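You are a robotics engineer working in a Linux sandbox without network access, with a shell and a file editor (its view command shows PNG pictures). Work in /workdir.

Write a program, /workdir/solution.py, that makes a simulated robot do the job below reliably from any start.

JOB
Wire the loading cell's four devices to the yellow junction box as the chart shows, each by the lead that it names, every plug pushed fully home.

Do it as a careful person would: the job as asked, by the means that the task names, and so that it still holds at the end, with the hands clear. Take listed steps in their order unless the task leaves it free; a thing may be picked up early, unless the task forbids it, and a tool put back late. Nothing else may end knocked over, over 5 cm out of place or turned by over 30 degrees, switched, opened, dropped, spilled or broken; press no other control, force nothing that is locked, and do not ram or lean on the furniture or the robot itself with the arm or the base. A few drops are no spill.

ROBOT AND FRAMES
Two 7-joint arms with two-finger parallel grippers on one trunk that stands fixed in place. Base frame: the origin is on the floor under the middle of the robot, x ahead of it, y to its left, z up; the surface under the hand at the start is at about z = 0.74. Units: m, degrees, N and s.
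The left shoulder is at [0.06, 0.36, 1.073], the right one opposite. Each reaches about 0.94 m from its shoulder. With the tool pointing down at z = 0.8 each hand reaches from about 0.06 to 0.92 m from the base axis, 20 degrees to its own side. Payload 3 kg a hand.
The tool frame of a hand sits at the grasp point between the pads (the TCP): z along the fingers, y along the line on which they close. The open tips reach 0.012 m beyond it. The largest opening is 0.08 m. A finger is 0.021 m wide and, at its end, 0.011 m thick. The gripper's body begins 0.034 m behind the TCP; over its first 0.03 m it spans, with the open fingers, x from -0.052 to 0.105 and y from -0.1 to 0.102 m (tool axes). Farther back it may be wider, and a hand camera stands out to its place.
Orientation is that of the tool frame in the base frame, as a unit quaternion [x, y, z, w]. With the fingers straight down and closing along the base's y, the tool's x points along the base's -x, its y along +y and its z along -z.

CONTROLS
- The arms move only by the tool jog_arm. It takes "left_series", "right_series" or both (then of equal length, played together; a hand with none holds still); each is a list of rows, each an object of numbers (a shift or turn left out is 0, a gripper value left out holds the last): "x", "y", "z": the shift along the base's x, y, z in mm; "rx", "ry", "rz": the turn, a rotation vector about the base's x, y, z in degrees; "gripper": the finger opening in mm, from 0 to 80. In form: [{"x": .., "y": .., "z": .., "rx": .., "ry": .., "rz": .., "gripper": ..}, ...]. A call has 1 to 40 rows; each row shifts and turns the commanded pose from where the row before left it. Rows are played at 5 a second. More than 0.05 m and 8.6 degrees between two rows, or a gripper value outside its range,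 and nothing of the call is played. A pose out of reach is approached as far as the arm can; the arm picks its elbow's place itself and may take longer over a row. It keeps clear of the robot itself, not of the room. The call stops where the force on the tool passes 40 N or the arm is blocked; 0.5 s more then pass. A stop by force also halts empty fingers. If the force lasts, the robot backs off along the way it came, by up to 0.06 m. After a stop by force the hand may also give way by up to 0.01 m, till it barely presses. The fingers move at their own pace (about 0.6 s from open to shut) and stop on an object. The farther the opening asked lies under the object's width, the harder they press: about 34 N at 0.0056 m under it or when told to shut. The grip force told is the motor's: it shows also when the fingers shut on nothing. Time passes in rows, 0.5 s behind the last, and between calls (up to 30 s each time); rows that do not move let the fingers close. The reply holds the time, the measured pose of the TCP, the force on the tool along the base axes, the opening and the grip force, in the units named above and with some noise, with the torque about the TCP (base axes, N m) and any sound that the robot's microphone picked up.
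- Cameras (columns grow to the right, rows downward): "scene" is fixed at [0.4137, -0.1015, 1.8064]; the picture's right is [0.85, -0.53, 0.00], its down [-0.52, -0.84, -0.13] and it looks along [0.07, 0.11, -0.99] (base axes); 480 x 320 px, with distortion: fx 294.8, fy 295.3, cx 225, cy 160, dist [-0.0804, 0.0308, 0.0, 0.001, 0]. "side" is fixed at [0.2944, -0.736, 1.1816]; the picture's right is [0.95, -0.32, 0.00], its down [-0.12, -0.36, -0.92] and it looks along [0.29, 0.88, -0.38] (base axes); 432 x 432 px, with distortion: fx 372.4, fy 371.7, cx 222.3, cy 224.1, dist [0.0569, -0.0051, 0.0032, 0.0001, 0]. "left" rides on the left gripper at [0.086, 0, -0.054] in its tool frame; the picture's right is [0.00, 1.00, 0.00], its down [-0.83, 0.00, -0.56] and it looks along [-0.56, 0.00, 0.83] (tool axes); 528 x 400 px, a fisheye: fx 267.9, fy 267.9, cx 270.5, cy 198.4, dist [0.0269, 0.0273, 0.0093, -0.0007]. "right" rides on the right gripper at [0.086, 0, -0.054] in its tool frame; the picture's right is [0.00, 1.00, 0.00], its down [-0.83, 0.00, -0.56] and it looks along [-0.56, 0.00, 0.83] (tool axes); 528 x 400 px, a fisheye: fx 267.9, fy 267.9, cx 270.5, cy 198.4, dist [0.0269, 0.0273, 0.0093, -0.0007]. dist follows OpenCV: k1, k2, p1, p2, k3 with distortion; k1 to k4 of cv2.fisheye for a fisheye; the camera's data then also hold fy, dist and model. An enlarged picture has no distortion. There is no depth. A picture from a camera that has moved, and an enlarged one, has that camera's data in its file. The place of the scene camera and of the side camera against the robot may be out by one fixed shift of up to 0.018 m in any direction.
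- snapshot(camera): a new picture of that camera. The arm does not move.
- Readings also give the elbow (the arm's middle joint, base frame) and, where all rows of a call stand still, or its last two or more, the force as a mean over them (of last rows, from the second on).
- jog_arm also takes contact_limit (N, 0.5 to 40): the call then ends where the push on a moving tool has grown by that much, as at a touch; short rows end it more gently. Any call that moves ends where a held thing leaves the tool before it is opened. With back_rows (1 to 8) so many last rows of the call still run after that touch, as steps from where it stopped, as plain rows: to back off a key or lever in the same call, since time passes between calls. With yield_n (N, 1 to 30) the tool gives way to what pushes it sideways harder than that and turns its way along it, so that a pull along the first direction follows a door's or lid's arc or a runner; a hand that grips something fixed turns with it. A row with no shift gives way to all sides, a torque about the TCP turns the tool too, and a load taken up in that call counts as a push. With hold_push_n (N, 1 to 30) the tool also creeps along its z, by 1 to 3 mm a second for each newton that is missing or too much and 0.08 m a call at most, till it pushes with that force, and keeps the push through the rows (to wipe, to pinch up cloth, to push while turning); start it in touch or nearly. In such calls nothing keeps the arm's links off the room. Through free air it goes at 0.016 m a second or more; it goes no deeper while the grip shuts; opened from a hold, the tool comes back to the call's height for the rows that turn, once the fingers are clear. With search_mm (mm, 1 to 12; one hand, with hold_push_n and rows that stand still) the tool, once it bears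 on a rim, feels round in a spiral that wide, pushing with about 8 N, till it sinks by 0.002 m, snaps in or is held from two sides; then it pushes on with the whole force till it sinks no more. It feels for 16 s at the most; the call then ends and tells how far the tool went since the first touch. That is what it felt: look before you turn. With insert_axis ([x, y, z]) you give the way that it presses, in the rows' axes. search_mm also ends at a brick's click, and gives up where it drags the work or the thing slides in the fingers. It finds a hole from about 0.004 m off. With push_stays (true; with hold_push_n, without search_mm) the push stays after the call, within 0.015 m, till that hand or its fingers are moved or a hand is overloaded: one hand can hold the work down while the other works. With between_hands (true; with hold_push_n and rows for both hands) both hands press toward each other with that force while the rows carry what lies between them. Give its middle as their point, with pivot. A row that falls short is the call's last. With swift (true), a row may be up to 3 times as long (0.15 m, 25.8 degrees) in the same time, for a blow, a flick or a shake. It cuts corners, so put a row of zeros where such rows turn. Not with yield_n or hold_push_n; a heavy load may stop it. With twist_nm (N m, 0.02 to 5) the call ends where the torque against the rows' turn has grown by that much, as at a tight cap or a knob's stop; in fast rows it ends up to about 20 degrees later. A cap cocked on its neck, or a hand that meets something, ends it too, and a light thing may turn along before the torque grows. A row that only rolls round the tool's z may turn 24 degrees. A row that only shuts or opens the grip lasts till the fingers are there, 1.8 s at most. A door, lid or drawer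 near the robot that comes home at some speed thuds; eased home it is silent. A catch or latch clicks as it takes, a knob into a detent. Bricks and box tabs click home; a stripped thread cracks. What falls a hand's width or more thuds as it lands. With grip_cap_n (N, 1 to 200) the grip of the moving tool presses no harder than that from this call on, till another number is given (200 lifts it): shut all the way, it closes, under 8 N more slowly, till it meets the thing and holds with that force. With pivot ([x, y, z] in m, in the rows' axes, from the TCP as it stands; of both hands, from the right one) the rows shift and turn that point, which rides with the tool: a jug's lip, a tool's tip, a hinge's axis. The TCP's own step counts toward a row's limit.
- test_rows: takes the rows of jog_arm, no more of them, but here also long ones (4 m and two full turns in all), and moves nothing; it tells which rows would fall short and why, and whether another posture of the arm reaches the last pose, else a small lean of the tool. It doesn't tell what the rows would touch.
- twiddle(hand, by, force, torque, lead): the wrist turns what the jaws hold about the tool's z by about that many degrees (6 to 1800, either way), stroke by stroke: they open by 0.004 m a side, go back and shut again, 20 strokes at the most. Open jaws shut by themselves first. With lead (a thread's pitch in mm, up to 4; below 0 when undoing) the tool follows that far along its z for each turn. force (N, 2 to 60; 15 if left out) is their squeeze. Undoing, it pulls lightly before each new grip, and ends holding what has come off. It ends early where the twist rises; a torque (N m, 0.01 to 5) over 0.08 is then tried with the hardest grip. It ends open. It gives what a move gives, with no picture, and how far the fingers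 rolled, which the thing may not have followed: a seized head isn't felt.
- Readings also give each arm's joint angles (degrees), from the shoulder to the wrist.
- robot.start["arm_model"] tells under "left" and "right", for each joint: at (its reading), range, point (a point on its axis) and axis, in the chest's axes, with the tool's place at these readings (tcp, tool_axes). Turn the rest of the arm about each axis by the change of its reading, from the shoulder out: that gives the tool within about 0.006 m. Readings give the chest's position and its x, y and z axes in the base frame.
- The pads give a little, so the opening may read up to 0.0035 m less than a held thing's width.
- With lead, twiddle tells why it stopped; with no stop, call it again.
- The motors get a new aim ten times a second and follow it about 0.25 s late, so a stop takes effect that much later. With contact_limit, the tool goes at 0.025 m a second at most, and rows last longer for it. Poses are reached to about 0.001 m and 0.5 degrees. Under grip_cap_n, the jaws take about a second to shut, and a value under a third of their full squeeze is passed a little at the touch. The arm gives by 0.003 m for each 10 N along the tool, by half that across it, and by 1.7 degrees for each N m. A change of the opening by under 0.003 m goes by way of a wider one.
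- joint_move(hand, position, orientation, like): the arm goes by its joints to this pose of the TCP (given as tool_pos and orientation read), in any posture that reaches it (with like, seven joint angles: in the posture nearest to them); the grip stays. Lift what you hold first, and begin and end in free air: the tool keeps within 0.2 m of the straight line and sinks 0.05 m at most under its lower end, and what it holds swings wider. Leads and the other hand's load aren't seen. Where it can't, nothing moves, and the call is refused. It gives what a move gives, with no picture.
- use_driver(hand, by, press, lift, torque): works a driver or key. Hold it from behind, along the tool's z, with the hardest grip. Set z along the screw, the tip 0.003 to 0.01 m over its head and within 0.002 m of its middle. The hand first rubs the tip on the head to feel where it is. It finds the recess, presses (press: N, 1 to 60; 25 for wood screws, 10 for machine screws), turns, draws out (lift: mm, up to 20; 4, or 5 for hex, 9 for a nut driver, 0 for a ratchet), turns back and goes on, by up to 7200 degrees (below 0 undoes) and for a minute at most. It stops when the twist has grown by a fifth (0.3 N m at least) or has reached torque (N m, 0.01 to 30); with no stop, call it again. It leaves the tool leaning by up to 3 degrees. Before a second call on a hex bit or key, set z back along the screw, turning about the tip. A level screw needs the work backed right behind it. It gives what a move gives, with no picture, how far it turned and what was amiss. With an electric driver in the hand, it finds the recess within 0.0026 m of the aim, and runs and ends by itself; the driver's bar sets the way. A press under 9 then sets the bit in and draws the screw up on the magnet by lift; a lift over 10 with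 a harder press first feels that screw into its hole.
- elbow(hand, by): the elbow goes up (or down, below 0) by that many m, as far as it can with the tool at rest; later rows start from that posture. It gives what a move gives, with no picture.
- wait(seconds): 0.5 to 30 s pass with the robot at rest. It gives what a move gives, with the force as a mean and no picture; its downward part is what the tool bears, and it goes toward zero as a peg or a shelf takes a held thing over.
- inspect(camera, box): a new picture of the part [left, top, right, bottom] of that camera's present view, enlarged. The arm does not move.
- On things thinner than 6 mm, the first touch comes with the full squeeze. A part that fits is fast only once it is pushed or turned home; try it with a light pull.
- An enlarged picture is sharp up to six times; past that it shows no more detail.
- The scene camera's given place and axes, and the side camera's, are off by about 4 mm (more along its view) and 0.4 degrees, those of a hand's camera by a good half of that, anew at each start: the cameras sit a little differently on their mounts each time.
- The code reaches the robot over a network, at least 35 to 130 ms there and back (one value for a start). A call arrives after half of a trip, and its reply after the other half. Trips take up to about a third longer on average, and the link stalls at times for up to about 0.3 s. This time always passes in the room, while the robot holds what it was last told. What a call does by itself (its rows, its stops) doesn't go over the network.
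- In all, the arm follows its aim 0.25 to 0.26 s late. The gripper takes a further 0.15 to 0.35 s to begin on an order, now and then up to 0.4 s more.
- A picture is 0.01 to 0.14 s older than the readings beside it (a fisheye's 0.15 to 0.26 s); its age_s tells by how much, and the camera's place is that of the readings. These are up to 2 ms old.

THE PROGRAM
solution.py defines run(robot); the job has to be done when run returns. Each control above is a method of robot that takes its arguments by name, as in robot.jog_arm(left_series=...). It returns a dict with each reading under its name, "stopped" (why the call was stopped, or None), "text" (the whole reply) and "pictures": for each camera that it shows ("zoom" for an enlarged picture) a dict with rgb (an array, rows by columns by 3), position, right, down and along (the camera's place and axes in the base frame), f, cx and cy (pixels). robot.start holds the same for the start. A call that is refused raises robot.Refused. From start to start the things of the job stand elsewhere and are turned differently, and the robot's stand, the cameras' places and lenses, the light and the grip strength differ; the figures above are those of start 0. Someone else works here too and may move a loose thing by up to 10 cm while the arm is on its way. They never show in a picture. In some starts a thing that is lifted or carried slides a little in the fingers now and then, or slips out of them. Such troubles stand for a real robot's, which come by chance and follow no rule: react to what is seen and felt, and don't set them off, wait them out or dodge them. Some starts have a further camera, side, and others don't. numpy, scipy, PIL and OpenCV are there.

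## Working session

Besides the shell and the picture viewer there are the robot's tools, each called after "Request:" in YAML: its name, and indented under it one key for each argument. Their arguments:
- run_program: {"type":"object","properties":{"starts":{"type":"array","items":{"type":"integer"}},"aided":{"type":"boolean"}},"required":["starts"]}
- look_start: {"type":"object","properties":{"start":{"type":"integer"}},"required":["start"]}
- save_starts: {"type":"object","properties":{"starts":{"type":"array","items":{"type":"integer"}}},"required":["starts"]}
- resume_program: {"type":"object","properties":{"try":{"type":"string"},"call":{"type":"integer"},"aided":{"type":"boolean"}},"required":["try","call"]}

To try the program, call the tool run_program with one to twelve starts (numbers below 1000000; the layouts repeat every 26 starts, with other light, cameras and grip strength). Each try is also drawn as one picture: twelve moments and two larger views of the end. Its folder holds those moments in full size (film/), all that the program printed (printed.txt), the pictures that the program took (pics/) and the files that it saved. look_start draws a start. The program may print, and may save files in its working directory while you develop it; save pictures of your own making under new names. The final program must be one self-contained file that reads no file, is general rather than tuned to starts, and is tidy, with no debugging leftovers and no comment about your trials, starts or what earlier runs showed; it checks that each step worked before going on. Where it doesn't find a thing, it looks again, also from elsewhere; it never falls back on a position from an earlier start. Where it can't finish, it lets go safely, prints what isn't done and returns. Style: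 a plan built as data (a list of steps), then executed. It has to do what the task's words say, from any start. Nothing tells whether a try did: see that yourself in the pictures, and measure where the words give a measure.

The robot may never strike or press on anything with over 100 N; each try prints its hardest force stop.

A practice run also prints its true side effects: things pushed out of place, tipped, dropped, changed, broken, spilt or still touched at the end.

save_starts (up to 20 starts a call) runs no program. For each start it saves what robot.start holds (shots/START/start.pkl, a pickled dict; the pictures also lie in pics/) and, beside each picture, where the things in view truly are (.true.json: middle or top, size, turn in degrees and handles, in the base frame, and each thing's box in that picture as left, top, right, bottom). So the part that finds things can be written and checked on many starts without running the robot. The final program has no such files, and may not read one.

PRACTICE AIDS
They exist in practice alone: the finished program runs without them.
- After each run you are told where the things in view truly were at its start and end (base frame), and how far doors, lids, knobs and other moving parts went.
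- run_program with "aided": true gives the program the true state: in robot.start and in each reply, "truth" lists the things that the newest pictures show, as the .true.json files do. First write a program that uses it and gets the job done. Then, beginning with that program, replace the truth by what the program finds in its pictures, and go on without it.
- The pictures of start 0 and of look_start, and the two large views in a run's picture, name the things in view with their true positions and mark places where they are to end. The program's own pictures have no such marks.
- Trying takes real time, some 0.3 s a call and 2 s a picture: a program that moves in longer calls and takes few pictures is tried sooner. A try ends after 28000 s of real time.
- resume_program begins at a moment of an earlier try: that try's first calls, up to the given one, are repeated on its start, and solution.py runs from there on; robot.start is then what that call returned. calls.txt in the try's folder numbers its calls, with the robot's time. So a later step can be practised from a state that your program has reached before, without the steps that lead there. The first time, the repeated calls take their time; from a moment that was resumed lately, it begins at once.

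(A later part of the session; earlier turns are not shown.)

```bash
cd /workdir && cat src/p_plan.py src/q_actions.py
```

```text
# ---------------------------------------------------------------- the plan

# Costs that steer the order of the work; a plain pick and push costs next to nothing.
SHIFT_COST, CROWD_COST, MISS_COST = 4.0, 6.5, 5.0


@dataclass
class Step:
    action: str
    socket: str
    plug: Plug = None


def unrest(gap):
    """The cost of leaving a loose plug this far beside its lead's other one: it springs away or is dragged."""
    return 25 * max(0.1 - gap, 0) + 15 * max(gap - 0.24, 0)


def cable_course(a, b):
    """Roughly where the cable between two plugs comes to lie, as a curve of its length."""
    t = np.linspace(0, 1, 60)[:, None]
    curves = np.array([(1 - t) ** 3 * a.tail + 3 * t * (1 - t) ** 2 * (a.tail - h * a.axis)
                       + 3 * t ** 2 * (1 - t) * (b.tail - h * b.axis) + t ** 3 * b.tail for h in np.arange(0.02, 0.3, 0.01)])
    lengths = np.linalg.norm(np.diff(curves, axis=1), axis=2).sum(1)
    return np.vstack([curves[np.abs(lengths - CABLE_LENGTH).argmin()], a.middle, b.middle])


def best_grip(grips, ways, wired, moved=frozenset()):
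    """The cheapest hold and way that go together, after their cost. Leads that will have moved are in no one's way."""
    return min(((way.cost + hold.cost + CROWD_COST * bool(crowd - moved), hold, way)
                for way in ways if not way.blockers & wired
                for hold, crowd in grips if hold.arm is way.arm and hold.lean == way.lean),
               key=lambda option: option[0], default=(np.inf, None, None))


def shift_cost(cell, lead):
    return SHIFT_COST + 1.5 * cell.shifts[lead]


def plan_wiring(cell):
    """The steps that wire the loose plugs, in the order that keeps the leads most out of each other's way."""
    grips = {plug: cell.grips(plug, cell.map_at(plug.middle)) for plug in cell.loose}

    @functools.cache
    def cover(plug, lead, placed):
        """How likely the lead is to lie over the plug once these of its own plugs are in their sockets."""
        sockets = {end: cell.sockets[name] for end, name in placed}
        ends = [Plug(lead, sockets[end].centre, sockets[end].axis) if end in sockets else end for end in cell.ends(lead)]
        if lead == plug.lead or len(ends) < 2:
            return 0.0
        return np.exp(-(np.linalg.norm((cable_course(*ends) - plug.middle)[:, :2], axis=1).min() / 0.035) ** 2)

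    @functools.cache
    def handling(plug, name, wired, moved):
        return best_grip(grips[plug], cell.ways[name], wired, moved)[0]

    @functools.cache
    def best(placed):
        plugs, wired = {plug for plug, _ in placed}, frozenset(cell.wired | {name for _, name in placed})
        moved = frozenset(plug.lead for plug in plugs)
        options = []
        for plug in (plug for plug in cell.loose if plug not in plugs):
            covered = sum(cover(plug, lead, frozenset(p for p in placed if p[0].lead == lead)) for lead in moved)
            trailing = [other for other in cell.loose if other.lead == plug.lead and other not in plugs | {plug}]
            for name in (name for name in cell.open_sockets(plug.lead) if name not in wired):
                centre, direct = cell.sockets[name].centre, handling(plug, name, wired, moved)
                cost = min(direct + 3 * covered, shift_cost(cell, plug.lead)) + apart(plug.nose, centre)
                for other in trailing:
                    side = np.sign(other.nose[1] - plug.nose[1])
                    cost += 2 * apart(plug.nose, centre) + unrest(side * (other.nose[1] - centre[1]))
                steps = [Step("shift", name, plug)] * bool(direct > shift_cost(cell, plug.lead))
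                later_cost, later_steps = best(placed | {(plug, name)})
                options.append((cost + later_cost, steps + [Step("connect", name, plug), Step("check", name)] + later_steps))
        return min(options, key=lambda option: option[0], default=(0.0, []))

    return best(frozenset())[1]


def build_plan(cell):
    """All that is left to do, as things lie now. It ends with a last look at every plug."""
    if cell.unsure:
        return [Step("check", name) for name in cell.unsure]
    if len(cell.wired) < len(cell.chart):
        cell.look_over()
    else:
        cell.loose = []
    wiring = plan_wiring(cell)
    names = cell.wired | {step.socket for step in wiring}
    return wiring + [Step("check", name) for name in sorted(names, key=lambda name: cell.sockets[name].centre[1])]


# ---------------------------------------------------------------- handling

SAFE_Z = TABLE_Z + 0.165


def miss(cell, hold, why):
    """Notes that a hold did not work, so that another is tried next time."""
    cell.misses.append(hold.place)
    return Setback(f"the {hold.plug.lead} lead {why}")


def hover(cell, hold):
    """Brings the open fingers over the hold."""
    poses = [(np.r_[hold.place[:2], SAFE_Z], hold.turn), (hold.place + 0.055 * UP, hold.turn)]
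    if not hold.arm.reaches(poses + [(hold.place, hold.turn)]) or not cell.go(hold.arm, *poses, opening=hold.opening):
        raise miss(cell, hold, "is out of the hand's reach")


def sight(hold, plug):
    """The hold once more, for the plug as it is seen from just above it when it lies still."""
    twist = wrap(hold.yaw - plug.yaw)
    for _ in range(8):
        seen = fit_lying(hold.arm.look(plug.middle, 0.045), plug, 0.007)
        if seen.score < 0.4:
            break
        if apart(seen.middle, plug.middle) < 0.003:
            return hold_at(hold.arm, plug.lead, seen.nose - hold.back * seen.axis, seen.yaw + twist,
                           hold.back, hold.lean, hold.opening, 0.0)
        plug = seen
    raise Setback(f"the {plug.lead} plug has moved")


def pick(cell, hold, plug):
    """Grips the plug or its cable and checks that the fingers have shut on it."""
    arm = hold.arm
    hover(cell, hold)
    if not hold.on_cable:
        hold = sight(hold, plug)
    arm.follow([(hold.place + 0.035 * UP, hold.turn), (hold.place + 0.016 * UP, hold.turn)], step=0.015, rest=1)
    if not arm.move(hold.place, hold.turn, step=0.004, contact_limit=5):
        if arm.place[2] > hold.place[2] + 0.0025:
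            raise miss(cell, hold, "has something under the fingers")
        arm.move(arm.place + 0.0005 * UP)
    arm.grip(0.0)
    if not (0.002 < arm.read("opening") < 0.0075 if hold.on_cable else 0.0115 < arm.read("opening") < 0.0155):
        raise miss(cell, hold, "was not gripped")
    arm.held = hold.plug.moved(hold.turn.inv(), -hold.turn.inv().apply(hold.place))


def check_grip(arm):
    if arm.read("opening") < 0.002 or arm.reply["stopped"]:
        raise Setback(f"the {arm.held.lead} lead slipped or was held back")


def carry(cell, arm, place, turn):
    """Takes the held plug along the row of sockets: low and gently, but over the plugs that are wired."""
    start, start_turn, blocks = arm.aim, arm.aim_turn, cell.blocks()
    low, high = sorted((start[1], place[1]))
    last_end = len(cell.open_sockets(arm.held.lead)) == 1
    spans = [[end.nose[1] for end in cell.ends(lead) if end.nose[2] > TABLE_Z + 0.03] for lead in LEADS]
    over = any(span and min(span) < high + 0.03 and max(span) > low - 0.03 for span in spans)
    height = TABLE_Z + (0.065 + np.linalg.norm(arm.held.nose) if over else 0.04)
    swing = (turn * start_turn.inv()).as_rotvec()
    for offing in (0.06, 0.08, 0.1, 0.13, 0.16):
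        a, b = (np.array([min(p[0], cell.middle[0] - offing), p[1], height]) for p in (start, place))
        if all(clearance(blocks, a + t * (b - a), Rotation.from_rotvec(t * swing) * start_turn, 0.016) > 0.008
               for t in np.linspace(0, 1, 20)):
            break
    poses = [(np.r_[start[:2], height], start_turn), (a, start_turn), (b, turn), (np.r_[place[:2], height], turn), (place, turn)]
    arrived = arm.follow(poses, step=0.014 if last_end else 0.008, rest=2)
    check_grip(arm)
    if not arrived:
        raise Setback(f"the {arm.held.lead} plug could not be taken all the way")


def release(arm, away):
    """Opens the fingers a little and draws them off along this way."""
    arm.held = None
    arm.grip(RELEASE_OPENING)
    arm.move(arm.aim + 0.035 * unit(away), step=0.015)
    arm.move(np.r_[arm.aim[:2], max(SAFE_Z, arm.aim[2])])


def lay_down(cell, arm, place, turn):
    carry(cell, arm, place + 0.012 * UP, turn)
    arm.move(place, turn, step=0.004, contact_limit=3)
    release(arm, UP)


def shift(cell, step):
    """Lays a plug that cannot be taken to its socket as it lies in a place from where it can."""
    socket = cell.sockets[step.socket]
    nearer = max(cell.arms, key=lambda arm: arm.spare_reach(step.plug.tail, stance()))
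    table, plug = cell.look_closely(nearer, step.plug)
    step.plug.nose, step.plug.axis, step.plug.score = plug.nose, plug.axis, plug.score
    grips = cell.grips(plug, table)
    if best_grip(grips, cell.ways[socket.name], cell.wired)[0] <= shift_cost(cell, plug.lead):
        return
    grips += cell.usable([hold for arm in cell.arms for hold in cable_holds(arm, plug, table)], table)
    options = []
    for arm in cell.arms:
        ranked = [(hold.cost + CROWD_COST * bool(crowd), hold) for hold, crowd in grips if hold.arm is arm]
        for cost, hold in sorted(ranked, key=lambda option: option[0])[:1]:
            turn = stance(np.clip(hold.yaw - hold.plug.yaw, -85, 85), hold.lean)
            held = hold.plug.moved(hold.turn.inv(), -hold.turn.inv().apply(hold.place))
            spot_cost, place = cell.free_spot(arm, plug, socket, held, turn)
            options.append((cost + spot_cost, hold, place, turn, held))
    cell.shifts[plug.lead] += 1
    cost, hold, place, turn, held = min(options, key=lambda option: option[0], default=(np.inf,) * 5)
    if cost == np.inf:
        raise Setback(f"the {plug.lead} lead offers no hold")
    pick(cell, hold, plug)
    lay_down(cell, hold.arm, place, turn)
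    laid = held.moved(turn, place)
    step.plug.nose, step.plug.axis = laid.nose, laid.axis


def square(cell, way, socket):
    """The tool's turn that points the held plug into the socket, as far as the hand has room for it."""
    held, blocks = way.arm.held, cell.blocks()
    swing = Rotation.align_vectors([socket.axis], [way.turn.apply(held.axis)])[0].as_rotvec(degrees=True)
    for share in (1.0, 0.7, 0.4, 0.0):
        turn = Rotation.from_rotvec(share * swing, degrees=True) * way.turn
        place = socket.centre - turn.apply(held.nose)
        if ((1 - share) * np.linalg.norm(swing) < 7 and clearance(blocks, place, turn, RELEASE_OPENING) > -0.001
                and way.arm.spare_reach(place, turn) > 0.012):
            return turn
    raise Setback(f"the {held.lead} plug sits badly in the fingers")


def before(way, socket, turn):
    """The pose that has the held plug a little short of the socket and low, so that the camera sees both."""
    return socket.centre - 0.03 * socket.axis - 0.01 * way.roll.apply(UP) - turn.apply(way.arm.held.nose), turn


def line_up(cell, way, socket):
    """The pose that has the held plug home, from a picture of both the plug and the hole."""
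    arm, level = way.arm, stance(0, way.lean)
    for _ in range(4):
        view = arm.look(socket.centre - 0.035 * socket.axis, 0.025)
        to_level = level * arm.turn.inv()
        seen = fit_gripped(view.moved(to_level, -to_level.apply(arm.place)), arm.held.moved(level, 0))
        depth = (seen.nose - seen.axis * seen.nose[0] / seen.axis[0])[2]
        if seen.score < 0.5 or depth < LIE_Z - grip_height(way.lean) - 0.0042:
            raise Setback(f"the {arm.held.lead} plug sits badly in the fingers")
        arm.held = seen.moved(level.inv(), 0)
        turn, hole = square(cell, way, socket), trace_rim(view, socket, HOLE_R)
        place, _ = before(way, socket, turn)
        if hole and (turn * arm.turn.inv()).magnitude() < 0.06:
            break
        arm.move(place, turn, step=0.008, rest=2)
    pin = arm.held.nose + 0.5 * PIN_LENGTH * arm.held.axis
    return (hole[0] if hole else socket.centre) + 0.5 * PIN_LENGTH * socket.axis - turn.apply(pin), turn


def push_home(cell, way, socket):
    """Pushes the held plug in till it snaps home and lets go. After two vain tries it feels for the hole."""
    arm = way.arm
    for attempt in range(3):
        home, turn = line_up(cell, way, socket)
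        ready = home - (PIN_LENGTH + 0.004) * socket.axis
        cell.unsure.add(socket.name)
        arm.move(ready, turn, step=0.008, rest=1)
        if attempt < 2:
            arm.follow([(ready, turn), (home + 0.007 * socket.axis, turn)], step=0.002, contact_limit=17)
        else:
            arm.move(arm.aim, rest=2, hold_push_n=16, search_mm=4, insert_axis=socket.axis.tolist())
        if arm.listen("snap"):
            release(arm, way.roll.apply(UP) - 0.4 * socket.axis)
            return
        arm.follow([(home - 0.02 * socket.axis, turn), before(way, socket, turn)], step=0.005, rest=2)
        check_grip(arm)
    way.cost += 1
    raise Setback(f"the {arm.held.lead} plug did not go into {socket.name}")


def connect(cell, step):
    """Takes a loose plug to its socket and pushes it home."""
    socket, ways = cell.sockets[step.socket], cell.ways[step.socket]
    _, hold, _ = best_grip(cell.grips(step.plug, cell.map_at(step.plug.middle)), ways, cell.wired)
    arm = hold.arm if hold else max(cell.arms, key=lambda arm: arm.spare_reach(step.plug.tail, stance()))
    table, plug = cell.look_closely(arm, step.plug)
    cost, hold, way = best_grip(cell.grips(plug, table), ways, cell.wired)
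    if cost > shift_cost(cell, plug.lead):
        cell.misses += [hold.place for hold in plug_holds(arm, step.plug)[::5]]
        raise Setback(f"the {plug.lead} plug cannot be taken as it lies")
    pick(cell, hold, plug)
    carry(cell, way.arm, *before(way, socket, way.turn))
    push_home(cell, way, socket)


def inspect_socket(cell, socket):
    """The plug that is in the socket as seen from above, or None."""
    place = socket.centre - 0.08 * socket.axis + 0.12 * UP
    arm = max(cell.arms, key=lambda arm: arm.spare_reach(place, stance()) + 0.3 * (apart(arm.place, place) < 0.08))
    for aside in (0.0, 0.04, -0.04):
        cell.go(arm, arm.within_reach(place + [0, aside, 0], stance()), opening=0.08)
        plug = fit_seated(arm.look(socket.centre - 0.015 * socket.axis, 0.035), socket, cell.chart[socket.name])
        if plug.score > 0.45:
            return plug
    return None


def reseat(cell, socket, plug):
    """Takes hold of a plug that is only part of the way in, draws it out and pushes it home anew."""
    way = min((way for way in cell.ways[socket.name] if not way.blockers & cell.wired), key=lambda way: way.cost)
    arm, held = way.arm, well_held(plug.lead, way.lean)
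    place = plug.middle - way.turn.apply(held.middle)
    above = place + 0.035 * unit(way.roll.apply(UP) - 0.4 * socket.axis)
    cell.go(arm, (np.r_[above[:2], SAFE_Z], way.turn), (above, way.turn), opening=0.026)
    arm.move(place, way.turn, step=0.004, contact_limit=5)
    arm.grip(0.0)
    arm.held = held
    arm.follow([(place - 0.015 * socket.axis, way.turn), before(way, socket, way.turn)], step=0.005, rest=2)
    check_grip(arm)
    push_home(cell, way, socket)


def check(cell, step):
    """Makes sure that the socket holds its plug fully home."""
    socket = cell.sockets[step.socket]
    cell.wired.discard(socket.name)
    cell.unsure.discard(socket.name)
    plug = inspect_socket(cell, socket)
    if plug is None:
        raise Setback(f"there is no plug in {socket.name}")
    if (socket.centre - plug.nose) @ socket.axis > 0.003:
        cell.unsure.add(socket.name)
        reseat(cell, socket, plug)
        raise Setback(f"the plug in {socket.name} was not home")
    cell.wired.add(socket.name)


def let_go(cell, step):
    """After a setback: lays down what a hand still holds and lifts both hands clear."""
    for arm in cell.arms:
        if arm.held and arm.read("opening") > 0.002:
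            turn = stance(0, 14)
            _, place = cell.free_spot(arm, arm.held.moved(arm.turn, arm.place), cell.sockets[step.socket], arm.held, turn)
            try:
                if place is not None:
                    lay_down(cell, arm, np.r_[place[:2], max(place[2], grip_height(14))], turn)
            except Setback:
                pass
        if arm.held or arm.place[2] < SAFE_Z - 0.02:
            release(arm, UP - 0.2 * heading(0))


# ---------------------------------------------------------------- the job

ACTIONS = {"shift": shift, "connect": connect, "check": check}
MOST_SETBACKS = 20


def execute(cell):
    """Works through the plan. It is drawn up anew after a setback and once a plug is in, as the leads have moved."""
    plan, setbacks = build_plan(cell), 0
    while plan:
        step, known = plan.pop(0), (set(cell.wired), set(cell.unsure))
        try:
            ACTIONS[step.action](cell, step)
            if cell.wired == known[0]:
                continue
        except Setback as setback:
            print(f"{step.action} for {step.socket}: {setback}")
            let_go(cell, step)
            setbacks += 1
        plan = build_plan(cell) if setbacks < MOST_SETBACKS else []


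def run(robot):
    cell = Cell(robot)
    try:
        cell.survey()
        execute(cell)
    except Setback as setback:
        print(f"Nothing is wired: {setback}.")
    for arm in cell.arms:
        cell.park(arm)
    for name in sorted(set(cell.chart) - cell.wired):
        print(f"Not done: the {cell.chart[name]} lead is not home in {name}.")
    if cell.chart and len(cell.wired) == len(cell.chart):
        print("All four devices are wired as the chart shows.")
```

```bash
cd /workdir && cat src/c_sockets.py src/c_the_chart.py src/d_plug.py
```

```text
# ---------------------------------------------------------------- sockets

@dataclass
class Socket:
    name: str
    paint: str
    centre: np.ndarray
    yaw: float = 0.0

    @property
    def axis(self):
        """The way in."""
        return heading(self.yaw)

    def ring(self, radii, count, centre=None):
        """Points on the face round the hole: count bearings by the given radii."""
        a = np.linspace(0, 2 * np.pi, count, endpoint=False)
        spokes = np.outer(np.cos(a), heading(self.yaw + 90)) + np.outer(np.sin(a), UP)
        return (self.centre if centre is None else centre) + spokes[:, None] * np.asarray(radii)[None, :, None]


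def disc_scores(view, centres, yaw, rim=0.68 * DISC_R):
    """How much the picture looks like a dark hole in a plain light disc at each of a grid of centres."""
    grey = cv2.GaussianBlur(view.rgb.mean(2), (0, 0), 0.6)
    probe = Socket("", "", np.zeros(3), yaw)
    hole = np.mean([view.sample(view.project(centres + d), grey) for d in probe.ring([0.4 * HOLE_R], 4)[:, 0]], 0)
    disc = np.array([view.sample(view.project(centres + d), grey) for d in probe.ring([rim], 10)[:, 0]])
    low, high = disc.min(0), disc.max(0)
    return (low - hole - (high - low)) / (high + 10.0) * view.holds(centres, 8)


def face_colour(view, socket):
    """The colour beside and below a disc as a share of the disc's own, and how much it varies there."""
    disc = np.median(view.colours(socket.ring([0.68 * DISC_R], 16))[:, 0], 0) + 1.0
    beside = view.colours(socket.ring([1.45 * DISC_R], 16))[[0, 8, 9, 10, 11, 12, 13, 14, 15], 0] / disc
    colour = np.median(beside, 0)
    return colour, float(np.abs(beside - colour).max(1).mean())


def spot_sockets(view):
    """All likely sockets in a view from afar, as (score, socket)."""
    xs, ys = np.arange(0.45, 1.0, 0.001), np.arange(-0.65, 0.65, 0.001)
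    centres = np.stack(np.broadcast_arrays(xs[:, None], ys[None, :], SOCKET_Z), -1)
    score = disc_scores(view, centres, 0.0)
    spots = []
    for i, j in zip(*np.nonzero((score == ndimage.maximum_filter(score, 15)) & (score > 0.08))):
        socket = Socket("", "", centres[i, j].copy())
        colour, spread = face_colour(view, socket)
        if spread < 0.1 and colour.min() < 0.88:
            socket.paint = paint_of(colour, list(DEVICES) + ["yellow"])
            spots.append((float(score[i, j]), socket))
    return sorted(spots, key=lambda spot: -spot[0])


def find_sockets(views):
    """The box's ports, counted from its left end, and the devices' sockets, as far as the views show them."""
    spots = sorted((spot for view in views for spot in spot_sockets(view)), key=lambda spot: -spot[0])
    ports = []
    for _, socket in spots:
        if socket.paint == "yellow" and all(np.linalg.norm(socket.centre - p) > PORT_PITCH / 2 for p in ports):
            ports.append(socket.centre)
    for a, b in itertools.permutations(ports, 2):
        if a[1] > b[1] and abs(np.linalg.norm(b - a) - (PORTS - 1) * PORT_PITCH) < 0.015:
            row = np.linspace(a, b, PORTS)
            if all(min(np.linalg.norm(p - q) for q in ports) < 0.012 for p in row):
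                break
    else:
        return {}
    yaw = bearing(a - b) - 90
    found = {f"port {k + 1}": Socket(f"port {k + 1}", "yellow", p, yaw) for k, p in enumerate(row)}
    for _, socket in spots:
        name = DEVICES.get(socket.paint)
        if name and name not in found and abs((socket.centre - a) @ heading(yaw)) < 0.07:
            found[name] = Socket(name, socket.paint, socket.centre, yaw)
    return found


def trace_rim(view, socket, radius):
    """The middle of the socket's disc or hole and points on its rim, sought near where the socket is expected.

    Both lie on the socket's face. None if it is not seen.
    """
    steps = np.arange(-0.008, 0.0081, 0.0004)
    centres = socket.centre + steps[:, None, None] * UP + steps[None, :, None] * heading(socket.yaw + 90)
    score = disc_scores(view, centres, socket.yaw, min(0.68 * DISC_R, 1.5 * radius))
    if score.max() < 0.15:
        return None
    centre = centres[score > 0.7 * score.max()].mean(0)
    radii = radius + np.linspace(-1, 1, 29) * min(0.0025, 0.5 * radius)
    spokes = socket.ring([1.0], 36, np.zeros(3))[:, 0]
    for _ in range(2):
        rings = socket.ring(radii, 36, centre)
        if not view.holds(rings, 1).all():
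            return None
        colours = view.colours(rings)
        contrast = np.median(colours[:, :4], (0, 1)) - np.median(colours[:, -4:], (0, 1))
        fall = -ndimage.gaussian_filter1d(colours @ unit(contrast), 2.0, 1, order=1, mode="nearest")
        reach = np.interp(peak_offset(fall), np.arange(len(radii)), radii)
        rim = centre + spokes * reach[:, None]
        good = fall.max(1) > 0.4 * np.median(fall.max(1))
        terms = np.c_[spokes @ heading(socket.yaw + 90), spokes[:, 2], np.ones(36)]
        for tolerance in (0.0012, 0.0006):
            fit = np.linalg.lstsq(terms[good], reach[good], rcond=None)[0]
            good &= np.abs(terms @ fit - reach) < tolerance
        if good.sum() < 24:
            return None
        centre = centre + fit[0] * heading(socket.yaw + 90) + fit[1] * UP
    return centre, rim[good]


def adjust_sockets(sockets, sightings):
    """Fits the sockets and both cameras' mount errors to (hand, view, socket name, rim pixels) sightings.

    Returns the mount errors. The ports share one face; a device's face is drawn weakly toward that bearing.
    """
    names, hands = list(sockets), list(HANDS)
    start = np.array([s.centre for s in sockets.values()])
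    is_port = np.array([s.paint == "yellow" for s in sockets.values()])
    views = {id(view): (hand, view) for hand, view, _, _ in sightings}

    def unpack(x):
        mounts = dict(zip(hands, x[:12].reshape(2, 6) * ([0.0025] * 3 + [0.004] * 3)))
        each = x[13:].reshape(-1, 4)
        centres = start + each[:, :3] * 0.02
        row = bearing(centres[is_port][0] - centres[is_port][-1]) - 90
        for hand, view in views.values():
            view.correct(mounts[hand])
        return mounts, DISC_R + x[12] * 0.0003, centres, row + each[:, 3] * np.where(is_port, 0.0, 2.0)

    def misfit(x):
        _, radius, centres, yaws = unpack(x)
        errors = [x]
        for _, view, name, rim in sightings:
            k = names.index(name)
            spokes = view.on_plane(rim, centres[k], heading(yaws[k])) - centres[k]
            scale = min(1.0, view.f / view.depth(centres[k]) / 1500.0)
            errors.append((np.linalg.norm(spokes, axis=1) - radius) * scale / 0.0002)
        return np.concatenate(errors)

    fit = least_squares(misfit, np.zeros(13 + 4 * len(names)))
    mounts, _, centres, yaws = unpack(fit.x)
    for socket, centre, yaw in zip(sockets.values(), centres, yaws):
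        socket.centre, socket.yaw = centre, float(yaw)
    return mounts


# ---------------------------------------------------------------- the chart

def glyph(ink):
    """The largest mark in a patch of ink, stretched to a fixed size for comparing."""
    labels, _ = ndimage.label(ink > 0.5 * ink.max())
    box = ndimage.find_objects(labels)[np.bincount(labels.ravel())[1:].argmax()]
    shape = cv2.GaussianBlur(cv2.resize(ink[box], (20, 28), interpolation=cv2.INTER_AREA), (0, 0), 1.2)
    return unit((shape - shape.mean()).ravel())


def read_digit(ink):
    """The port number that the ink shows, or None if it is not clear."""
    likeness = np.zeros(PORTS)
    for k, font, stroke in itertools.product(range(PORTS), (cv2.FONT_HERSHEY_SIMPLEX, cv2.FONT_HERSHEY_DUPLEX), (9, 14)):
        drawn = cv2.putText(np.zeros((120, 100), np.uint8), str(k + 1), (15, 95), font, 3.0, 255, stroke)
        likeness[k] = max(likeness[k], glyph(drawn.astype(np.float32)) @ glyph(ink))
    second, best = np.sort(likeness)[-2:]
    return int(likeness.argmax()) + 1 if best > 0.5 and best - second > 0.05 else None


def port_squares(view):
    """The middles of the chart's yellow squares in pixels, from its top row on. The picture is upside down."""
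    red, green, blue = np.moveaxis(view.rgb, 2, 0)
    yellow = ndimage.binary_fill_holes((blue < 0.5 * green) & (green > 0.62 * red) & (red > green) & (red > 50))
    disk = cv2.getStructuringElement(cv2.MORPH_ELLIPSE, (int(0.037 * view.f) | 1,) * 2)
    solid = cv2.morphologyEx(yellow.astype(np.uint8), cv2.MORPH_OPEN, disk)
    _, _, stats, centres = cv2.connectedComponentsWithStats(solid, connectivity=4)
    squares = [centre for centre, (x, _, w, h, area) in zip(centres[1:], stats[1:])
               if 0.65 < w / h < 1.6 and area > 0.6 * w * h and 0 < x < solid.shape[1] - w]
    for column in map(np.array, itertools.combinations(sorted(squares, key=lambda c: -c[1]), len(DEVICES))):
        gaps = np.diff(column, axis=0)
        if np.abs(gaps - gaps.mean(0)).max() < 0.2 * np.linalg.norm(gaps.mean(0)):
            return column
    return None


def read_row(view, square, down):
    """The device, the lead and the port of the chart's row that ends in this square; down leads to the next row."""
    lines = grid(np.arange(-0.2, 0.21, 0.025), np.radians(np.arange(-30, 30, 0.5)))
    ways = np.c_[np.cos(lines[:, 1]), np.sin(lines[:, 1])] * np.linalg.norm(down)
    rays = view.sample(square + lines[:, :1, None] * down + ways[:, None] * np.linspace(0.6, 2.9, 40)[:, None])
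    paper = np.percentile(rays, 70, axis=(0, 1)) + 1.0
    inked = np.percentile(1 - (rays / paper).min(2), 10, axis=1)
    on_line = inked >= 0.85 * inked.max()
    lead, left = paint_of(np.median(rays[on_line], (0, 1)) / paper, LEADS), ways[on_line].mean(0)

    def patch(across, along):
        return view.sample(square + np.reshape(across, (-1, 1, 1)) * down + np.reshape(along, (1, -1, 1)) * left) / paper

    along = np.arange(2.0, 6.5, 0.05)
    labelled = ndimage.maximum_filter1d(patch([-0.3, 0.28], along).min(2).max(0), 11) < 0.85
    if inked.max() < 0.3 or not labelled.any():
        return None
    margins = patch([-0.3, -0.25, 0.23, 0.28], along[labelled.argmax()] + np.linspace(0.1, 0.8, 15))
    device = DEVICES[paint_of(np.median(margins, (0, 1)), DEVICES)]

    field = patch(np.linspace(-0.4, 0.4, 48), np.linspace(0.33, -0.33, 40))[..., 0].astype(np.float32)
    port = read_digit(np.maximum(np.percentile(field, 80) - field, 1e-3))
    return port and (device, lead, f"port {port}")


def read_chart(view):
    """The lead that belongs in each socket, or None if the view does not show the whole chart clearly."""
    squares = port_squares(view)
    if squares is None:
        return None
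    rows = [read_row(view, square, down) for square, down in zip(squares, np.gradient(squares, axis=0))]
    if not all(rows) or any(len(set(column)) < len(rows) for column in zip(*rows)):
        return None
    return {socket: lead for device, lead, port in rows for socket in (device, port)}


# ---------------------------------------------------------------- plugs

@dataclass(eq=False)
class Plug:
    """A plug's pose: nose is the middle of the nut's front face, and axis points along the pin."""
    lead: str
    nose: np.ndarray
    axis: np.ndarray
    score: float = 0.0

    @property
    def yaw(self):
        return bearing(self.axis)

    @property
    def middle(self):
        return self.nose - 0.021 * self.axis

    @property
    def tail(self):
        return self.nose - PLUG_LENGTH * self.axis

    def moved(self, turn, shift):
        return Plug(self.lead, turn.apply(self.nose) + shift, turn.apply(self.axis), self.score)

    def nudged(self, x):
        """Shifted along, across and over its axis (m) and turned about its barrel in yaw and pitch."""
        side = heading(self.yaw + 90)
        over = heading(self.yaw, rise(self.axis) + 90)
        axis = unit(self.axis + np.tan(np.radians(x[3])) * side + np.tan(np.radians(x[4])) * over)
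        middle = self.middle + x[0] * self.axis + x[1] * side + x[2] * over
        return Plug(self.lead, middle + 0.021 * axis, axis, self.score)


def plug_contours(plug, eye, gripped):
    """Points on the plug's rims and flanks as seen from the eye, with each one's tangent.

    Their number does not depend on the pose, so the same points can be followed while the pose is fitted.
    Of a gripped plug, the parts that lie against the pads are left out.
    """
    back = -plug.axis
    behind = (eye - plug.nose) @ back
    toward = eye - plug.nose - behind * back
    distance, toward = np.linalg.norm(toward), unit(toward)
    aside = np.cross(back, toward)

    def spokes(angles):
        return np.outer(np.cos(angles), toward) + np.outer(np.sin(angles), aside)

    points, tangents = [], []
    shoulder = np.r_[-55:56:10, 125:236:10] if gripped else np.r_[-175:176:10]
    for (s, radius), degrees in ((PROFILE[0], np.r_[-54:55:6]), (PROFILE[1], np.r_[-54:55:6]),
                                 (PROFILE[2], shoulder), (PROFILE[4], np.r_[-120:121:20])):
        points.append(plug.nose + s * back + radius * spokes(np.radians(degrees)))
        tangents.append(spokes(np.radians(degrees + 90)))
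    for (s0, r0), (s1, r1) in () if gripped else (PROFILE[1:3], PROFILE[3:5]):
        slope = (r0 - r1) / (s1 - s0)
        limb = np.arccos(np.clip((r0 - (behind - s0) * slope) / distance, -1, 1))
        for spoke in spokes(np.array([limb, -limb])):
            a, b = plug.nose + s0 * back + r0 * spoke, plug.nose + s1 * back + r1 * spoke
            points.append(np.linspace(a, b, 12)[1:-1])
            tangents.append(np.tile(unit(b - a), (10, 1)))
    return np.vstack(points), np.vstack(tangents)


def in_plain_sight(plug, eye, points):
    """Which of the points on the plug are hidden neither by the plug nor by the start of its cable."""
    way = points[:, None] + unit(eye - points)[:, None] * np.linspace(0.002, 0.06, 20)[None, :, None]
    s = (plug.nose - way) @ plug.axis
    off = np.linalg.norm(way - plug.nose + s[..., None] * plug.axis, axis=2)
    radius = np.interp(s, *np.array(PROFILE + [(PLUG_LENGTH + 1e-4, 1.3 * CABLE_R)]).T, left=0)
    return np.all(off > radius - 0.00005, 1)


def fit_plug(view, guess, spread, starts, gripped=False):
    """Fits the plug's outline to the picture's edges.

    spread: how far the guess may be off, in the order of Plug.nudged. starts: nudges to begin from.
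    The score of the result is the share of the outline that lies on an edge.
    """
    blur = max(1.0, 0.00014 * view.f / view.depth(guess.middle))
    tones = cv2.GaussianBlur(np.log(view.rgb + 15.0), (0, 0), blur)
    slopes = [cv2.Sobel(tones, cv2.CV_32F, *d, scale=blur / 8) for d in ((1, 0), (0, 1))]
    spread = np.asarray(spread, float)

    def outline(x):
        plug = guess.nudged(x)
        points, tangents = plug_contours(plug, view.place, gripped)
        uv = view.project(points)
        along = unit(view.project(points + 1e-4 * tangents) - uv)
        return uv, along[:, ::-1] * [1, -1], in_plain_sight(plug, view.place, points) & view.holds(points, 3)

    def edges(uv, normals, offsets):
        """How sharp an edge that runs with the outline lies at each offset from each of its points."""
        pixels = uv[:, None] + normals[:, None] * offsets[None, :, None]
        gx, gy = (view.sample(pixels, slope) for slope in slopes)
        nx, ny = normals[:, 0, None, None], normals[:, 1, None, None]
        across, along = np.linalg.norm(gx * nx + gy * ny, axis=2), np.linalg.norm(gx * ny - gy * nx, axis=2)
        return np.maximum(across - 0.5 * along, 0)

    def merit(x, slack):
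        uv, normals, shown = outline(x)
        sharp = edges(uv, normals, np.linspace(-slack, slack, 5) * blur).max(1)
        return float((sharp / (sharp + 0.04))[shown].sum() / (0.7 * shown.sum() + 0.25 * len(shown)))

    def refine(x):
        for reach in (6, 4, 2.5, 2.5):
            uv, normals, shown = outline(x)
            offsets = np.linspace(-reach, reach, 29) * blur
            sharp = edges(uv, normals, offsets)
            found = np.interp(peak_offset(sharp * np.exp(-0.7 * (offsets / offsets[-1]) ** 2)), np.arange(29), offsets)
            trust = shown * sharp.max(1) / (sharp.max(1) + 0.04)
            nearby = [plug_contours(guess.nudged(x + 0.01 * d), view.place, gripped)[0] for d in np.diag(spread)]
            effect = 100 * ((view.project(nearby) - uv) * normals).sum(2).T
            step = np.zeros(5)
            for scale in (0.6 * reach, 0.4 * reach, 0.3 * reach):
                weight = trust / (1 + ((found - effect @ step) / (scale * blur)) ** 2) ** 2 / blur ** 2
                step = np.linalg.solve(effect.T @ (effect * weight[:, None]) + np.eye(5),
                                       effect.T @ (found * weight) - x / spread)
            x = x + step * spread
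        return x

    def doubt(x):
        return 0.004 * np.sum((x / spread) ** 2)

    ranked = sorted((np.asarray(x, float) for x in starts), key=lambda x: doubt(x) - merit(x, 3.0))
    best = max(map(refine, [np.zeros(5)] + ranked[:8]), key=lambda x: merit(x, 0.7) - doubt(x))
    plug = guess.nudged(best)
    plug.score = merit(best, 0.7)
    return plug


def grid(*values):
    return np.array(list(itertools.product(*values)), float)


def fit_lying(view, guess, doubt):
    """Fits a plug that lies on the table within doubt of the guess."""
    starts = grid(np.arange(-1.3, 0.71, 0.1) * doubt, np.arange(-0.45, 0.46, 0.15) * doubt, [0], (-6, 0, 6), [0])
    return fit_plug(view, guess, [0.5 * doubt, 0.25 * doubt, 0.0008, 4, 2], starts)


def fit_gripped(view, guess):
    """Fits a plug between the pads, which stand upright in the view's frame; it may have slid or tipped there."""
    starts = grid([0], (-0.0012, 0, 0.0012), np.arange(-0.006, 0.0031, 0.0007), [0], (-5, 0, 5))
    plug = fit_plug(view, guess, [0.002, 0.0015, 0.002, 0.7, 2], starts, True)
    if plug.score > 0.68:
        return plug
    starts = grid(np.arange(-0.009, 0.0091, 0.003), [0], np.arange(-0.009, 0.0051, 0.001), [0], np.arange(-24, 25, 6))
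    return max(plug, fit_plug(view, guess, [0.005, 0.0015, 0.004, 0.7, 10], starts, True), key=lambda p: p.score)


def fit_seated(view, socket, lead):
    """Fits the plug in a socket; it may stand proud of it, or hang from it by its pin."""
    starts = [(-gap, 0, -0.024 * np.sin(np.radians(droop)), yaw, droop)
              for gap, yaw, droop in grid(np.arange(-0.002, 0.0101, 0.001), (-4, 0, 4), (0, 10, 20))]
    return fit_plug(view, Plug(lead, socket.centre, socket.axis), [0.005, 0.002, 0.003, 3, 6], starts)
```

```bash
cd /workdir && cat src/e_clearance.py src/f_leads.py; cat dev_rec.py dev_run.py lg.sh build.py; ls runs
```

```text
# ---------------------------------------------------------------- room for the hand

@dataclass
class Block:
    """An upright box that stands on the table, given in the axes of the socket that it belongs to."""
    socket: Socket
    near: float
    far: float
    half_width: float
    height: float

    def distance(self, points):
        offset = points - self.socket.centre
        depth, aside = offset @ self.socket.axis, offset @ heading(self.socket.yaw + 90)
        out = np.stack([np.maximum(self.near - depth, depth - self.far), np.abs(aside) - self.half_width,
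                        points[..., 2] - TABLE_Z - self.height], -1)
        return np.linalg.norm(np.maximum(out, 0), axis=-1) + np.minimum(out.max(-1), 0)

    def corners(self):
        axes = np.array([self.socket.axis, heading(self.socket.yaw + 90), UP])
        foot = np.r_[self.socket.centre[:2], TABLE_Z]
        return foot + grid((self.near, self.far), (-self.half_width, self.half_width), (0, self.height)) @ axes


def blocks_of(socket, wired):
    """What stands at a socket: its fixture, and its plug with the stiff start of the cable if it is wired."""
    if socket.paint == "yellow":
        blocks = [Block(socket, 0.0, 0.08, 0.04, 0.085)]
    else:
        blocks = [Block(socket, 0.0, 0.06, 0.032, 0.095), Block(socket, 0.004, 0.06, 0.025, 0.145)]
    return blocks + [Block(socket, -PLUG_LENGTH - 0.004, 0.0, 0.0075, 0.05)] * wired


def box_edges(*spans):
    """Points along the edges of a box with these spans in x, y and z."""
    lines = []
    for k in range(3):
        run = np.linspace(*spans[k], int((spans[k][1] - spans[k][0]) / 0.008) + 2)
        lines += itertools.product(*(run if j == k else spans[j] for j in range(3)))
    return np.array(lines)


HAND_BODY = np.vstack([box_edges((-0.021, 0.021), (-0.102, 0.102), (-0.1, -0.034)),
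                       box_edges((-0.032, 0.032), (-0.05, 0.05), (-0.11, -0.064)),
                       box_edges((-0.052, -0.028), (-0.016, 0.016), (-0.084, -0.044)),
                       box_edges((0.07, 0.094), (-0.022, 0.022), (-0.08, -0.047)),
                       box_edges((0.094, 0.113), (-0.022, 0.022), (-0.09, -0.06))])


def clearance(blocks, place, turn, opening):
    """How far the hand at this pose stays from the blocks."""
    tip, root = opening / 2 + FINGER_THICKNESS, opening / 2 + 0.024
    points = np.vstack([HAND_BODY, box_edges((-0.0105, 0.0105), (-tip, tip), (-0.01, 0.012)),
                        box_edges((-0.0105, 0.0105), (-root, root), (-0.034, -0.02))])
    points = place + turn.apply(points)
    return min(float(block.distance(points).min()) for block in blocks)


# ---------------------------------------------------------------- leads on the table

def hidden_by(view, blocks):
    """The pixels in which the blocks or the camera's own open fingers may stand."""
    rows, columns = np.indices(view.rgb.shape[:2])
    aside, down = np.abs(columns - view.centre[0]) / view.f, (rows - view.centre[1]) / view.f
    hidden = (((down > 0.27) & (aside > 0.28)) | (down > 0.55)).astype(np.uint8)
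    for block in blocks:
        corners = block.corners()
        if view.depth(corners).min() > 0.01:
            cv2.fillConvexPoly(hidden, cv2.convexHull(view.project(corners).round().astype(np.int32)), 1)
    return cv2.dilate(hidden, np.ones((5, 5), np.uint8))


class TableMap:
    """A stretch of the table seen from straight above: which lead covers each cell, and the plugs that lie there."""

    def __init__(self, view, low, high, cell, blocks):
        self.view, self.low, self.cell = view, np.array(low[:2], float), cell
        xs, ys = (np.arange(low[k], high[k], cell) for k in (0, 1))
        points = np.stack(np.broadcast_arrays(xs[:, None], ys[None, :], LIE_Z), -1)
        pixels = view.project(points)
        self.seen = view.holds(points, 1) & (view.sample(pixels, hidden_by(view, blocks)) == 0)
        self.shade = self.against_table(view.sample(pixels) + 1.0)
        red, green, blue = np.moveaxis(self.shade / (self.shade.sum(2, keepdims=True) + 0.15), 2, 0)
        found = {"blue": (blue - red > 0.17) & (blue - green > 0.05),
                 "green": green - np.maximum(red, blue) > 0.09,
                 "yellow": (green - blue > 0.17) & (red - blue > 0.2) & (red < 1.45 * green)}
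        coloured, tone = np.any(list(found.values()), 0), self.shade.max(2)
        plain = self.seen & ~self.grown(coloured, 0.001)
        shadowed = self.grown(self.grown(coloured, 0.004, cv2.MORPH_OPEN), 0.011)
        found["black"] = plain & (tone < np.where(shadowed, 0.36, 0.45))
        self.leads = {lead: self.grown(mask & self.seen, 0.0016, cv2.MORPH_CLOSE) for lead, mask in found.items()}
        glossy = self.grown(plain & (tone < 0.48), 0.0032, cv2.MORPH_CLOSE) & plain & (tone < 0.85)
        self.plugs = distinct([plug for lead, mask in {**self.leads, "black": glossy}.items()
                               for plug in self.find_plugs(lead, mask)])
        for plug in self.plugs:
            ends = (plug.nose - np.outer([0.028, -0.003], plug.axis))[:, :2]
            pixels = ((ends - self.low) / cell).round().astype(int)[:, ::-1].tolist()
            cv2.line(self.leads[plug.lead].view(np.uint8), *pixels, 1, int(0.012 / cell))

    def grown(self, mask, radius, operation=cv2.MORPH_DILATE):
        disk = cv2.getStructuringElement(cv2.MORPH_ELLIPSE, (2 * round(radius / self.cell) + 1,) * 2)
        return cv2.morphologyEx(mask.astype(np.uint8), operation, disk) > 0

    def against_table(self, rgb):
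        """Every cell's colour as a share of the bare table's there. What lies off the table counts as unseen."""
        if self.seen.sum() < 100:
            return np.ones_like(rgb)
        hue = rgb / rgb.sum(2, keepdims=True)
        level = np.median(rgb[self.seen])
        cast = np.median(hue[self.seen & (rgb.mean(2) > 0.5 * level)], 0)
        bare = self.seen & (np.abs(hue - cast).max(2) < 0.04) & (rgb.mean(2) > 0.4 * level)
        for k in (0, 1):
            seen, count = self.seen.sum(k), bare.sum(k)
            off = ndimage.binary_opening((count < 0.3 * seen) & (seen * self.cell > 0.1), np.ones(int(0.025 / self.cell)))
            stretches, _ = ndimage.label(~off)
            self.seen &= np.expand_dims(stretches == np.bincount(stretches, count * ~off).argmax(), k)
        bare &= self.seen
        balanced = rgb / (3 * cast)
        grey = balanced.mean(2)
        for _ in range(2):
            weight = bare.astype(np.float32)
            total, count = (cv2.GaussianBlur(a, (0, 0), 0.012 / self.cell) for a in (grey * weight, weight))
            light = (total + 0.001 * level) / (count + 0.001)
            bare &= grey > 0.7 * light
        return balanced / light[..., None]

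    def at(self, layer, points):
        """A layer's values under the points; 0 outside the map."""
        index = (np.asarray(points)[..., :2] - self.low) / self.cell
        return ndimage.map_coordinates(layer, np.moveaxis(index, -1, 0), output=np.float32, order=1)

    def places(self, mask):
        return self.low + np.argwhere(mask) * self.cell

    def cable(self, lead, start, yaw, length):
        """Places and bearings every 5 mm along a lead's cable from a start on it, as far as it can be followed."""
        trail, place, bends = [], np.array(start, float), np.arange(-45, 46, 3)
        for _ in range(int(length / 0.005)):
            ways = heading(yaw + bends, 0 * bends).T
            cover = self.at(self.leads[lead], place + ways[:, None] * np.arange(0.003, 0.019, 0.0015)[:, None]).mean(1)
            weight = np.maximum(cover - 0.7 * cover.max(), 0)
            if cover.max() < 0.3:
                break
            yaw = wrap(yaw + bends @ weight / weight.sum())
            place = place + 0.005 * heading(yaw)
            trail.append((place, yaw))
        return trail

    def in_the_way(self, hold):
        """The leads that lie across this hold, or where its fingers would come down."""
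        half = hold.opening / 2 + FINGER_THICKNESS + 0.001
        steps = grid(np.arange(-0.011, 0.0121, 0.001), np.arange(-half, half, 0.001))
        points = hold.place + steps @ [heading(hold.yaw), heading(hold.yaw + 90)]
        beside = np.abs(steps[:, 1]) > hold.opening / 2 + 0.003
        return {lead for lead, mask in self.leads.items()
                if self.at(mask, points[beside] if lead == hold.plug.lead else points).sum() > 10}

    def litter(self, plug):
        """The share of the table round this pose of a plug that other leads cover or that is not seen."""
        steps = grid(np.arange(-0.075, 0.02, 0.002), np.arange(-0.036, 0.037, 0.002))
        points = plug.nose + steps @ [plug.axis, heading(plug.yaw + 90)]
        free = self.seen & ~np.any([mask for lead, mask in self.leads.items() if lead != plug.lead], 0)
        return 1 - np.average(self.at(free, points), weights=0.045 - np.abs(steps[:, 1]))

    def find_plugs(self, lead, mask):
        """The places where the mask has the shape of a plug."""
        covered = np.any([other for name, other in self.leads.items() if name != lead], 0) | ~self.seen
        likely = np.where(mask, 1.0, 0.4 * covered).astype(np.float32)
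        bulky = ndimage.uniform_filter(mask.astype(np.float32), int(0.011 / self.cell) | 1) > 0.68
        labels, count = ndimage.label(bulky)
        along, across = np.meshgrid(np.arange(-0.056, 0.0101, 0.002), np.arange(-0.012, 0.0121, 0.0015))
        radius = np.interp(-along, *np.array(PROFILE[1:] + [(PLUG_LENGTH + 1e-4, CABLE_R)]).T)
        inside = (np.abs(across) < radius - 0.0005) & (along < -NUT_LENGTH)
        outside = (np.abs(across) > radius + 0.0015) | (along > -NUT_LENGTH + 0.002)
        nut = (np.abs(across) < 0.006) & (along > -NUT_LENGTH + 0.002) & (along < 0.004)
        weight = inside / inside.sum() - 0.7 * outside / outside.sum() - 0.3 * nut / nut.sum()

        def best_at(spot, yaws, shifts):
            c, s = (f(np.radians(yaws))[:, None, None, None] for f in (np.cos, np.sin))
            u, v = along + 0.022 + shifts[:, 0, None, None], across + shifts[:, 1, None, None]
            score = (self.at(likely, spot + np.stack([u * c - v * s, u * s + v * c], -1)) * weight).sum((2, 3))
            i, j = np.unravel_index(score.argmax(), score.shape)
            nose = np.r_[spot, LIE_Z] + heading(yaws[i]) * (0.022 + shifts[j, 0]) + heading(yaws[i] + 90) * shifts[j, 1]
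            return Plug(lead, nose, heading(yaws[i]), float(score[i, j]))

        found = []
        for label in range(1, count + 1):
            cells = self.places(labels == label)
            for spot in spread_out(cells[np.argsort(np.linalg.norm(cells - cells.mean(0), axis=1))], 0.014)[:4]:
                rough = best_at(spot, np.arange(0.0, 360, 12), grid(np.arange(-0.009, 0.01, 0.003), (-0.003, 0, 0.003)))
                if rough.score > 0.35:
                    found.append(best_at(rough.nose[:2] - 0.022 * rough.axis[:2], rough.yaw + np.arange(-9.0, 10, 3),
                                         grid(np.arange(-0.003, 0.0031, 0.001), np.arange(-0.002, 0.0021, 0.0007))))
        return [plug for plug in found
                if plug.score > 0.6 and self.at(self.seen, [plug.nose, plug.middle, plug.tail]).min() > 0.5]


def spread_out(points, gap):
    """The points, without those that lie within the gap of an earlier one."""
    kept = []
    while len(points):
        kept.append(points[0])
        points = points[np.linalg.norm(points - points[0], axis=1) > gap]
    return kept


def distinct(plugs):
    """The plugs, the clearest first, without second sightings of the same one."""
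    kept = []
    for plug in sorted(plugs, key=lambda plug: -plug.score):
        offsets = [(plug.middle - other.middle, other.axis) for other in kept]
        if all(abs(d @ axis) > 0.03 or np.linalg.norm(d - (d @ axis) * axis) > 0.011 for d, axis in offsets):
            kept.append(plug)
    return kept


import pickle, traceback
class Rec:
    """dev: records every call"""
    def __init__(s, robot):
        s.r=robot; s.start=robot.start; s.Refused=robot.Refused; s.calls=[('start',{},robot.start)]; s.log=open('log.txt','w')
    def __getattr__(s,name):
        def f(**kw):
            r=getattr(s.r,name)(**kw); s.calls.append((name,kw,r))
            if name in('inspect','snapshot') and 'truth' in r: s.truth=r['truth']
            if name not in('inspect','snapshot','test_rows'):
                h='left' if ('left_series' in kw or kw.get('hand')=='left') else 'right'
                extra={k:v for k,v in r.items() if not k.startswith(('left','right','chest')) and k not in('text','pictures','truth','clock','stopped')}
                s.say(f"  #{len(s.calls)-1} t={r.get('clock')} {name} {h} n={len(kw.get(h+'_series',[]))} { {k:v for k,v in kw.items() if 'series' not in k} or ''} p={r.get(h+'_tool_pos')} F={r.get(h+'_contact_force')} T={r.get(h+'_ft_torque')} o={r.get(h+'_opening')} j={[round(x) for x in r.get(h+'_joint angles',[])]} {r['stopped'] or ''} {extra or ''}")
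            else: s.say(f"  #{len(s.calls)-1} {name} {kw.get('camera','')} {r['text'][:300] if name=='test_rows' else ''}")
            return r
        return f
    def say(s,*a):
        s.log.write(" ".join(map(str,a))+"\n"); s.log.flush()
    def save(s):
        pickle.dump(s.calls,open('calls.pkl','wb'))

_run=run; _R=None
def _fmt(p,mid): return '%s(%.0f,%.0f,z%.0f y%.0f p%.0f s%.2f)'%(p.lead[:3],*((p.nose-[mid[0],mid[1],TABLE_Z])*1e3),p.yaw,rise(p.axis),p.score)
def _truth(lead):
    out=[]
    for t in _R.calls[-1][2].get('truth',[]):
        if t['name']==lead+' plug':
            ax=heading(t['yaw']+90,90-t['tilt']); out.append(Plug(lead,np.array(t['centre'])+0.017*ax+UP*0.0003,ax))
    return out
def _err(p):
    T=_truth(p.lead)
    if not T: return ''
    t=min(T,key=lambda t:np.linalg.norm(t.nose-p.nose))
    return ' err%s y%.0f p%.0f'%(((p.nose-t.nose)*1e3).round(1),wrap(p.yaw-t.yaw),rise(p.axis)-rise(t.axis))
def _wrap(name,after,before=None):
    f=globals()[name]
    def g(*a,**k):
        if before: before(*a)
        r=f(*a,**k)
        if after: after(r,*a)
        return r
    globals()[name]=g
    if name in ACTIONS: ACTIONS[name]=g
_mid=[None]
def _plan(r,cell):
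    _mid[0]=cell.middle
    pickle.dump(({a.side:a.mount for a in cell.arms},{k:(s.centre,s.yaw,s.paint) for k,s in cell.sockets.items()}),open('S.pkl','wb'))
    _R.say('LOOSE',' '.join(_fmt(p,cell.middle) for p in cell.loose))
    _R.say('PLAN',' '.join(('!' if s.action=='shift' else '%s%.0f>%s'%(s.plug.lead[:3],(s.plug.nose-cell.middle)[1]*100,s.socket.split()[-1])) for s in r if s.plug))
_wrap('build_plan',_plan)
for _n in list(ACTIONS): _wrap(_n,None,lambda cell,step:_R.say('STEP',step.action,step.socket,_fmt(step.plug,cell.middle) if step.plug else '','#%d'%len(_R.calls)))
_wrap('fit_lying',lambda r,*a:_R.say('=lying',_fmt(r,_mid[0])+_err(r)))
_wrap('fit_gripped',lambda r,*a:_R.say('=gripped',_fmt(r,[0,0]).replace('z-7','z-7'),'dz%.1f'%(r.nose[2]*1e3)))
_wrap('fit_seated',lambda r,v,s,l:_R.say('=seated gap %.1f'%((s.centre-r.nose)@s.axis*1e3),'s%.2f p%.0f'%(r.score,rise(r.axis))+_err(r)))
_wrap('pick',None,lambda cell,h,p:_R.say('=pick',h.arm.side,'lean',h.lean,'back %.0f twist %.0f cost %.1f'%(h.back*1e3,wrap(h.yaw-p.yaw),h.cost)))
_wrap('lay_down',None,lambda cell,arm,place,turn:_R.say('=lay',((place-cell.middle)*1e3).round()))
_wrap('push_home',None,lambda cell,way,s:_R.say('=way',way.arm.side,way.lean,'roll %.0f'%np.degrees(way.roll.magnitude())))
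_wrap('line_up',lambda r,cell,way,s:_R.say('=lineup hole',((r[0]+r[1].apply(way.arm.held.nose)-s.centre)*1e3).round(1),_err(way.arm.held.moved(way.arm.turn,way.arm.place))))
_print=print
def print(*a):
    _print(*a); _R.say('PRINT',*a)
def run(robot):
    global _R
    _R=Rec(robot)
    try: _run(_R)
    except Exception:
        t=traceback.format_exc(); _R.say(t); _print('CRASH',[l[:110] for l in t.splitlines() if '^^' not in l][-4:])
    finally: _R.save()
#!/bin/bash
# short log of a run
grep -v '^  #' runs/$1/log.txt | grep -v "${2:-^ZZZ}" | cut -c1-${3:-230}
import glob,sys,os
parts=sorted(glob.glob('/workdir/src/[a-y]_*.py'))
s=''.join(open(p).read() for p in parts)
open('/workdir/core.py','w').write(s)
extra=''.join(open(p).read() for p in sys.argv[1:])
if sys.argv[1:]: open('/workdir/solution.py','w').write(s+extra)
003_start0
004_start0
005_start0
006_start0
006_start13
006_start14
006_start18
006_start2
006_start20
006_start22
006_start25
006_start3
006_start6
006_start7
006_start8
007_start0
007_start3
007_start8
008_start0
009_start0
009_start2
009_start3
009_start7
010_start0
010_start2
010_start3
010_start7
011_start1
011_start10
011_start11
011_start12
011_start15
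011_start16
011_start17
011_start4
011_start5
011_start9
012_start0
012_start10
012_start3
012_start5
013_start10
```

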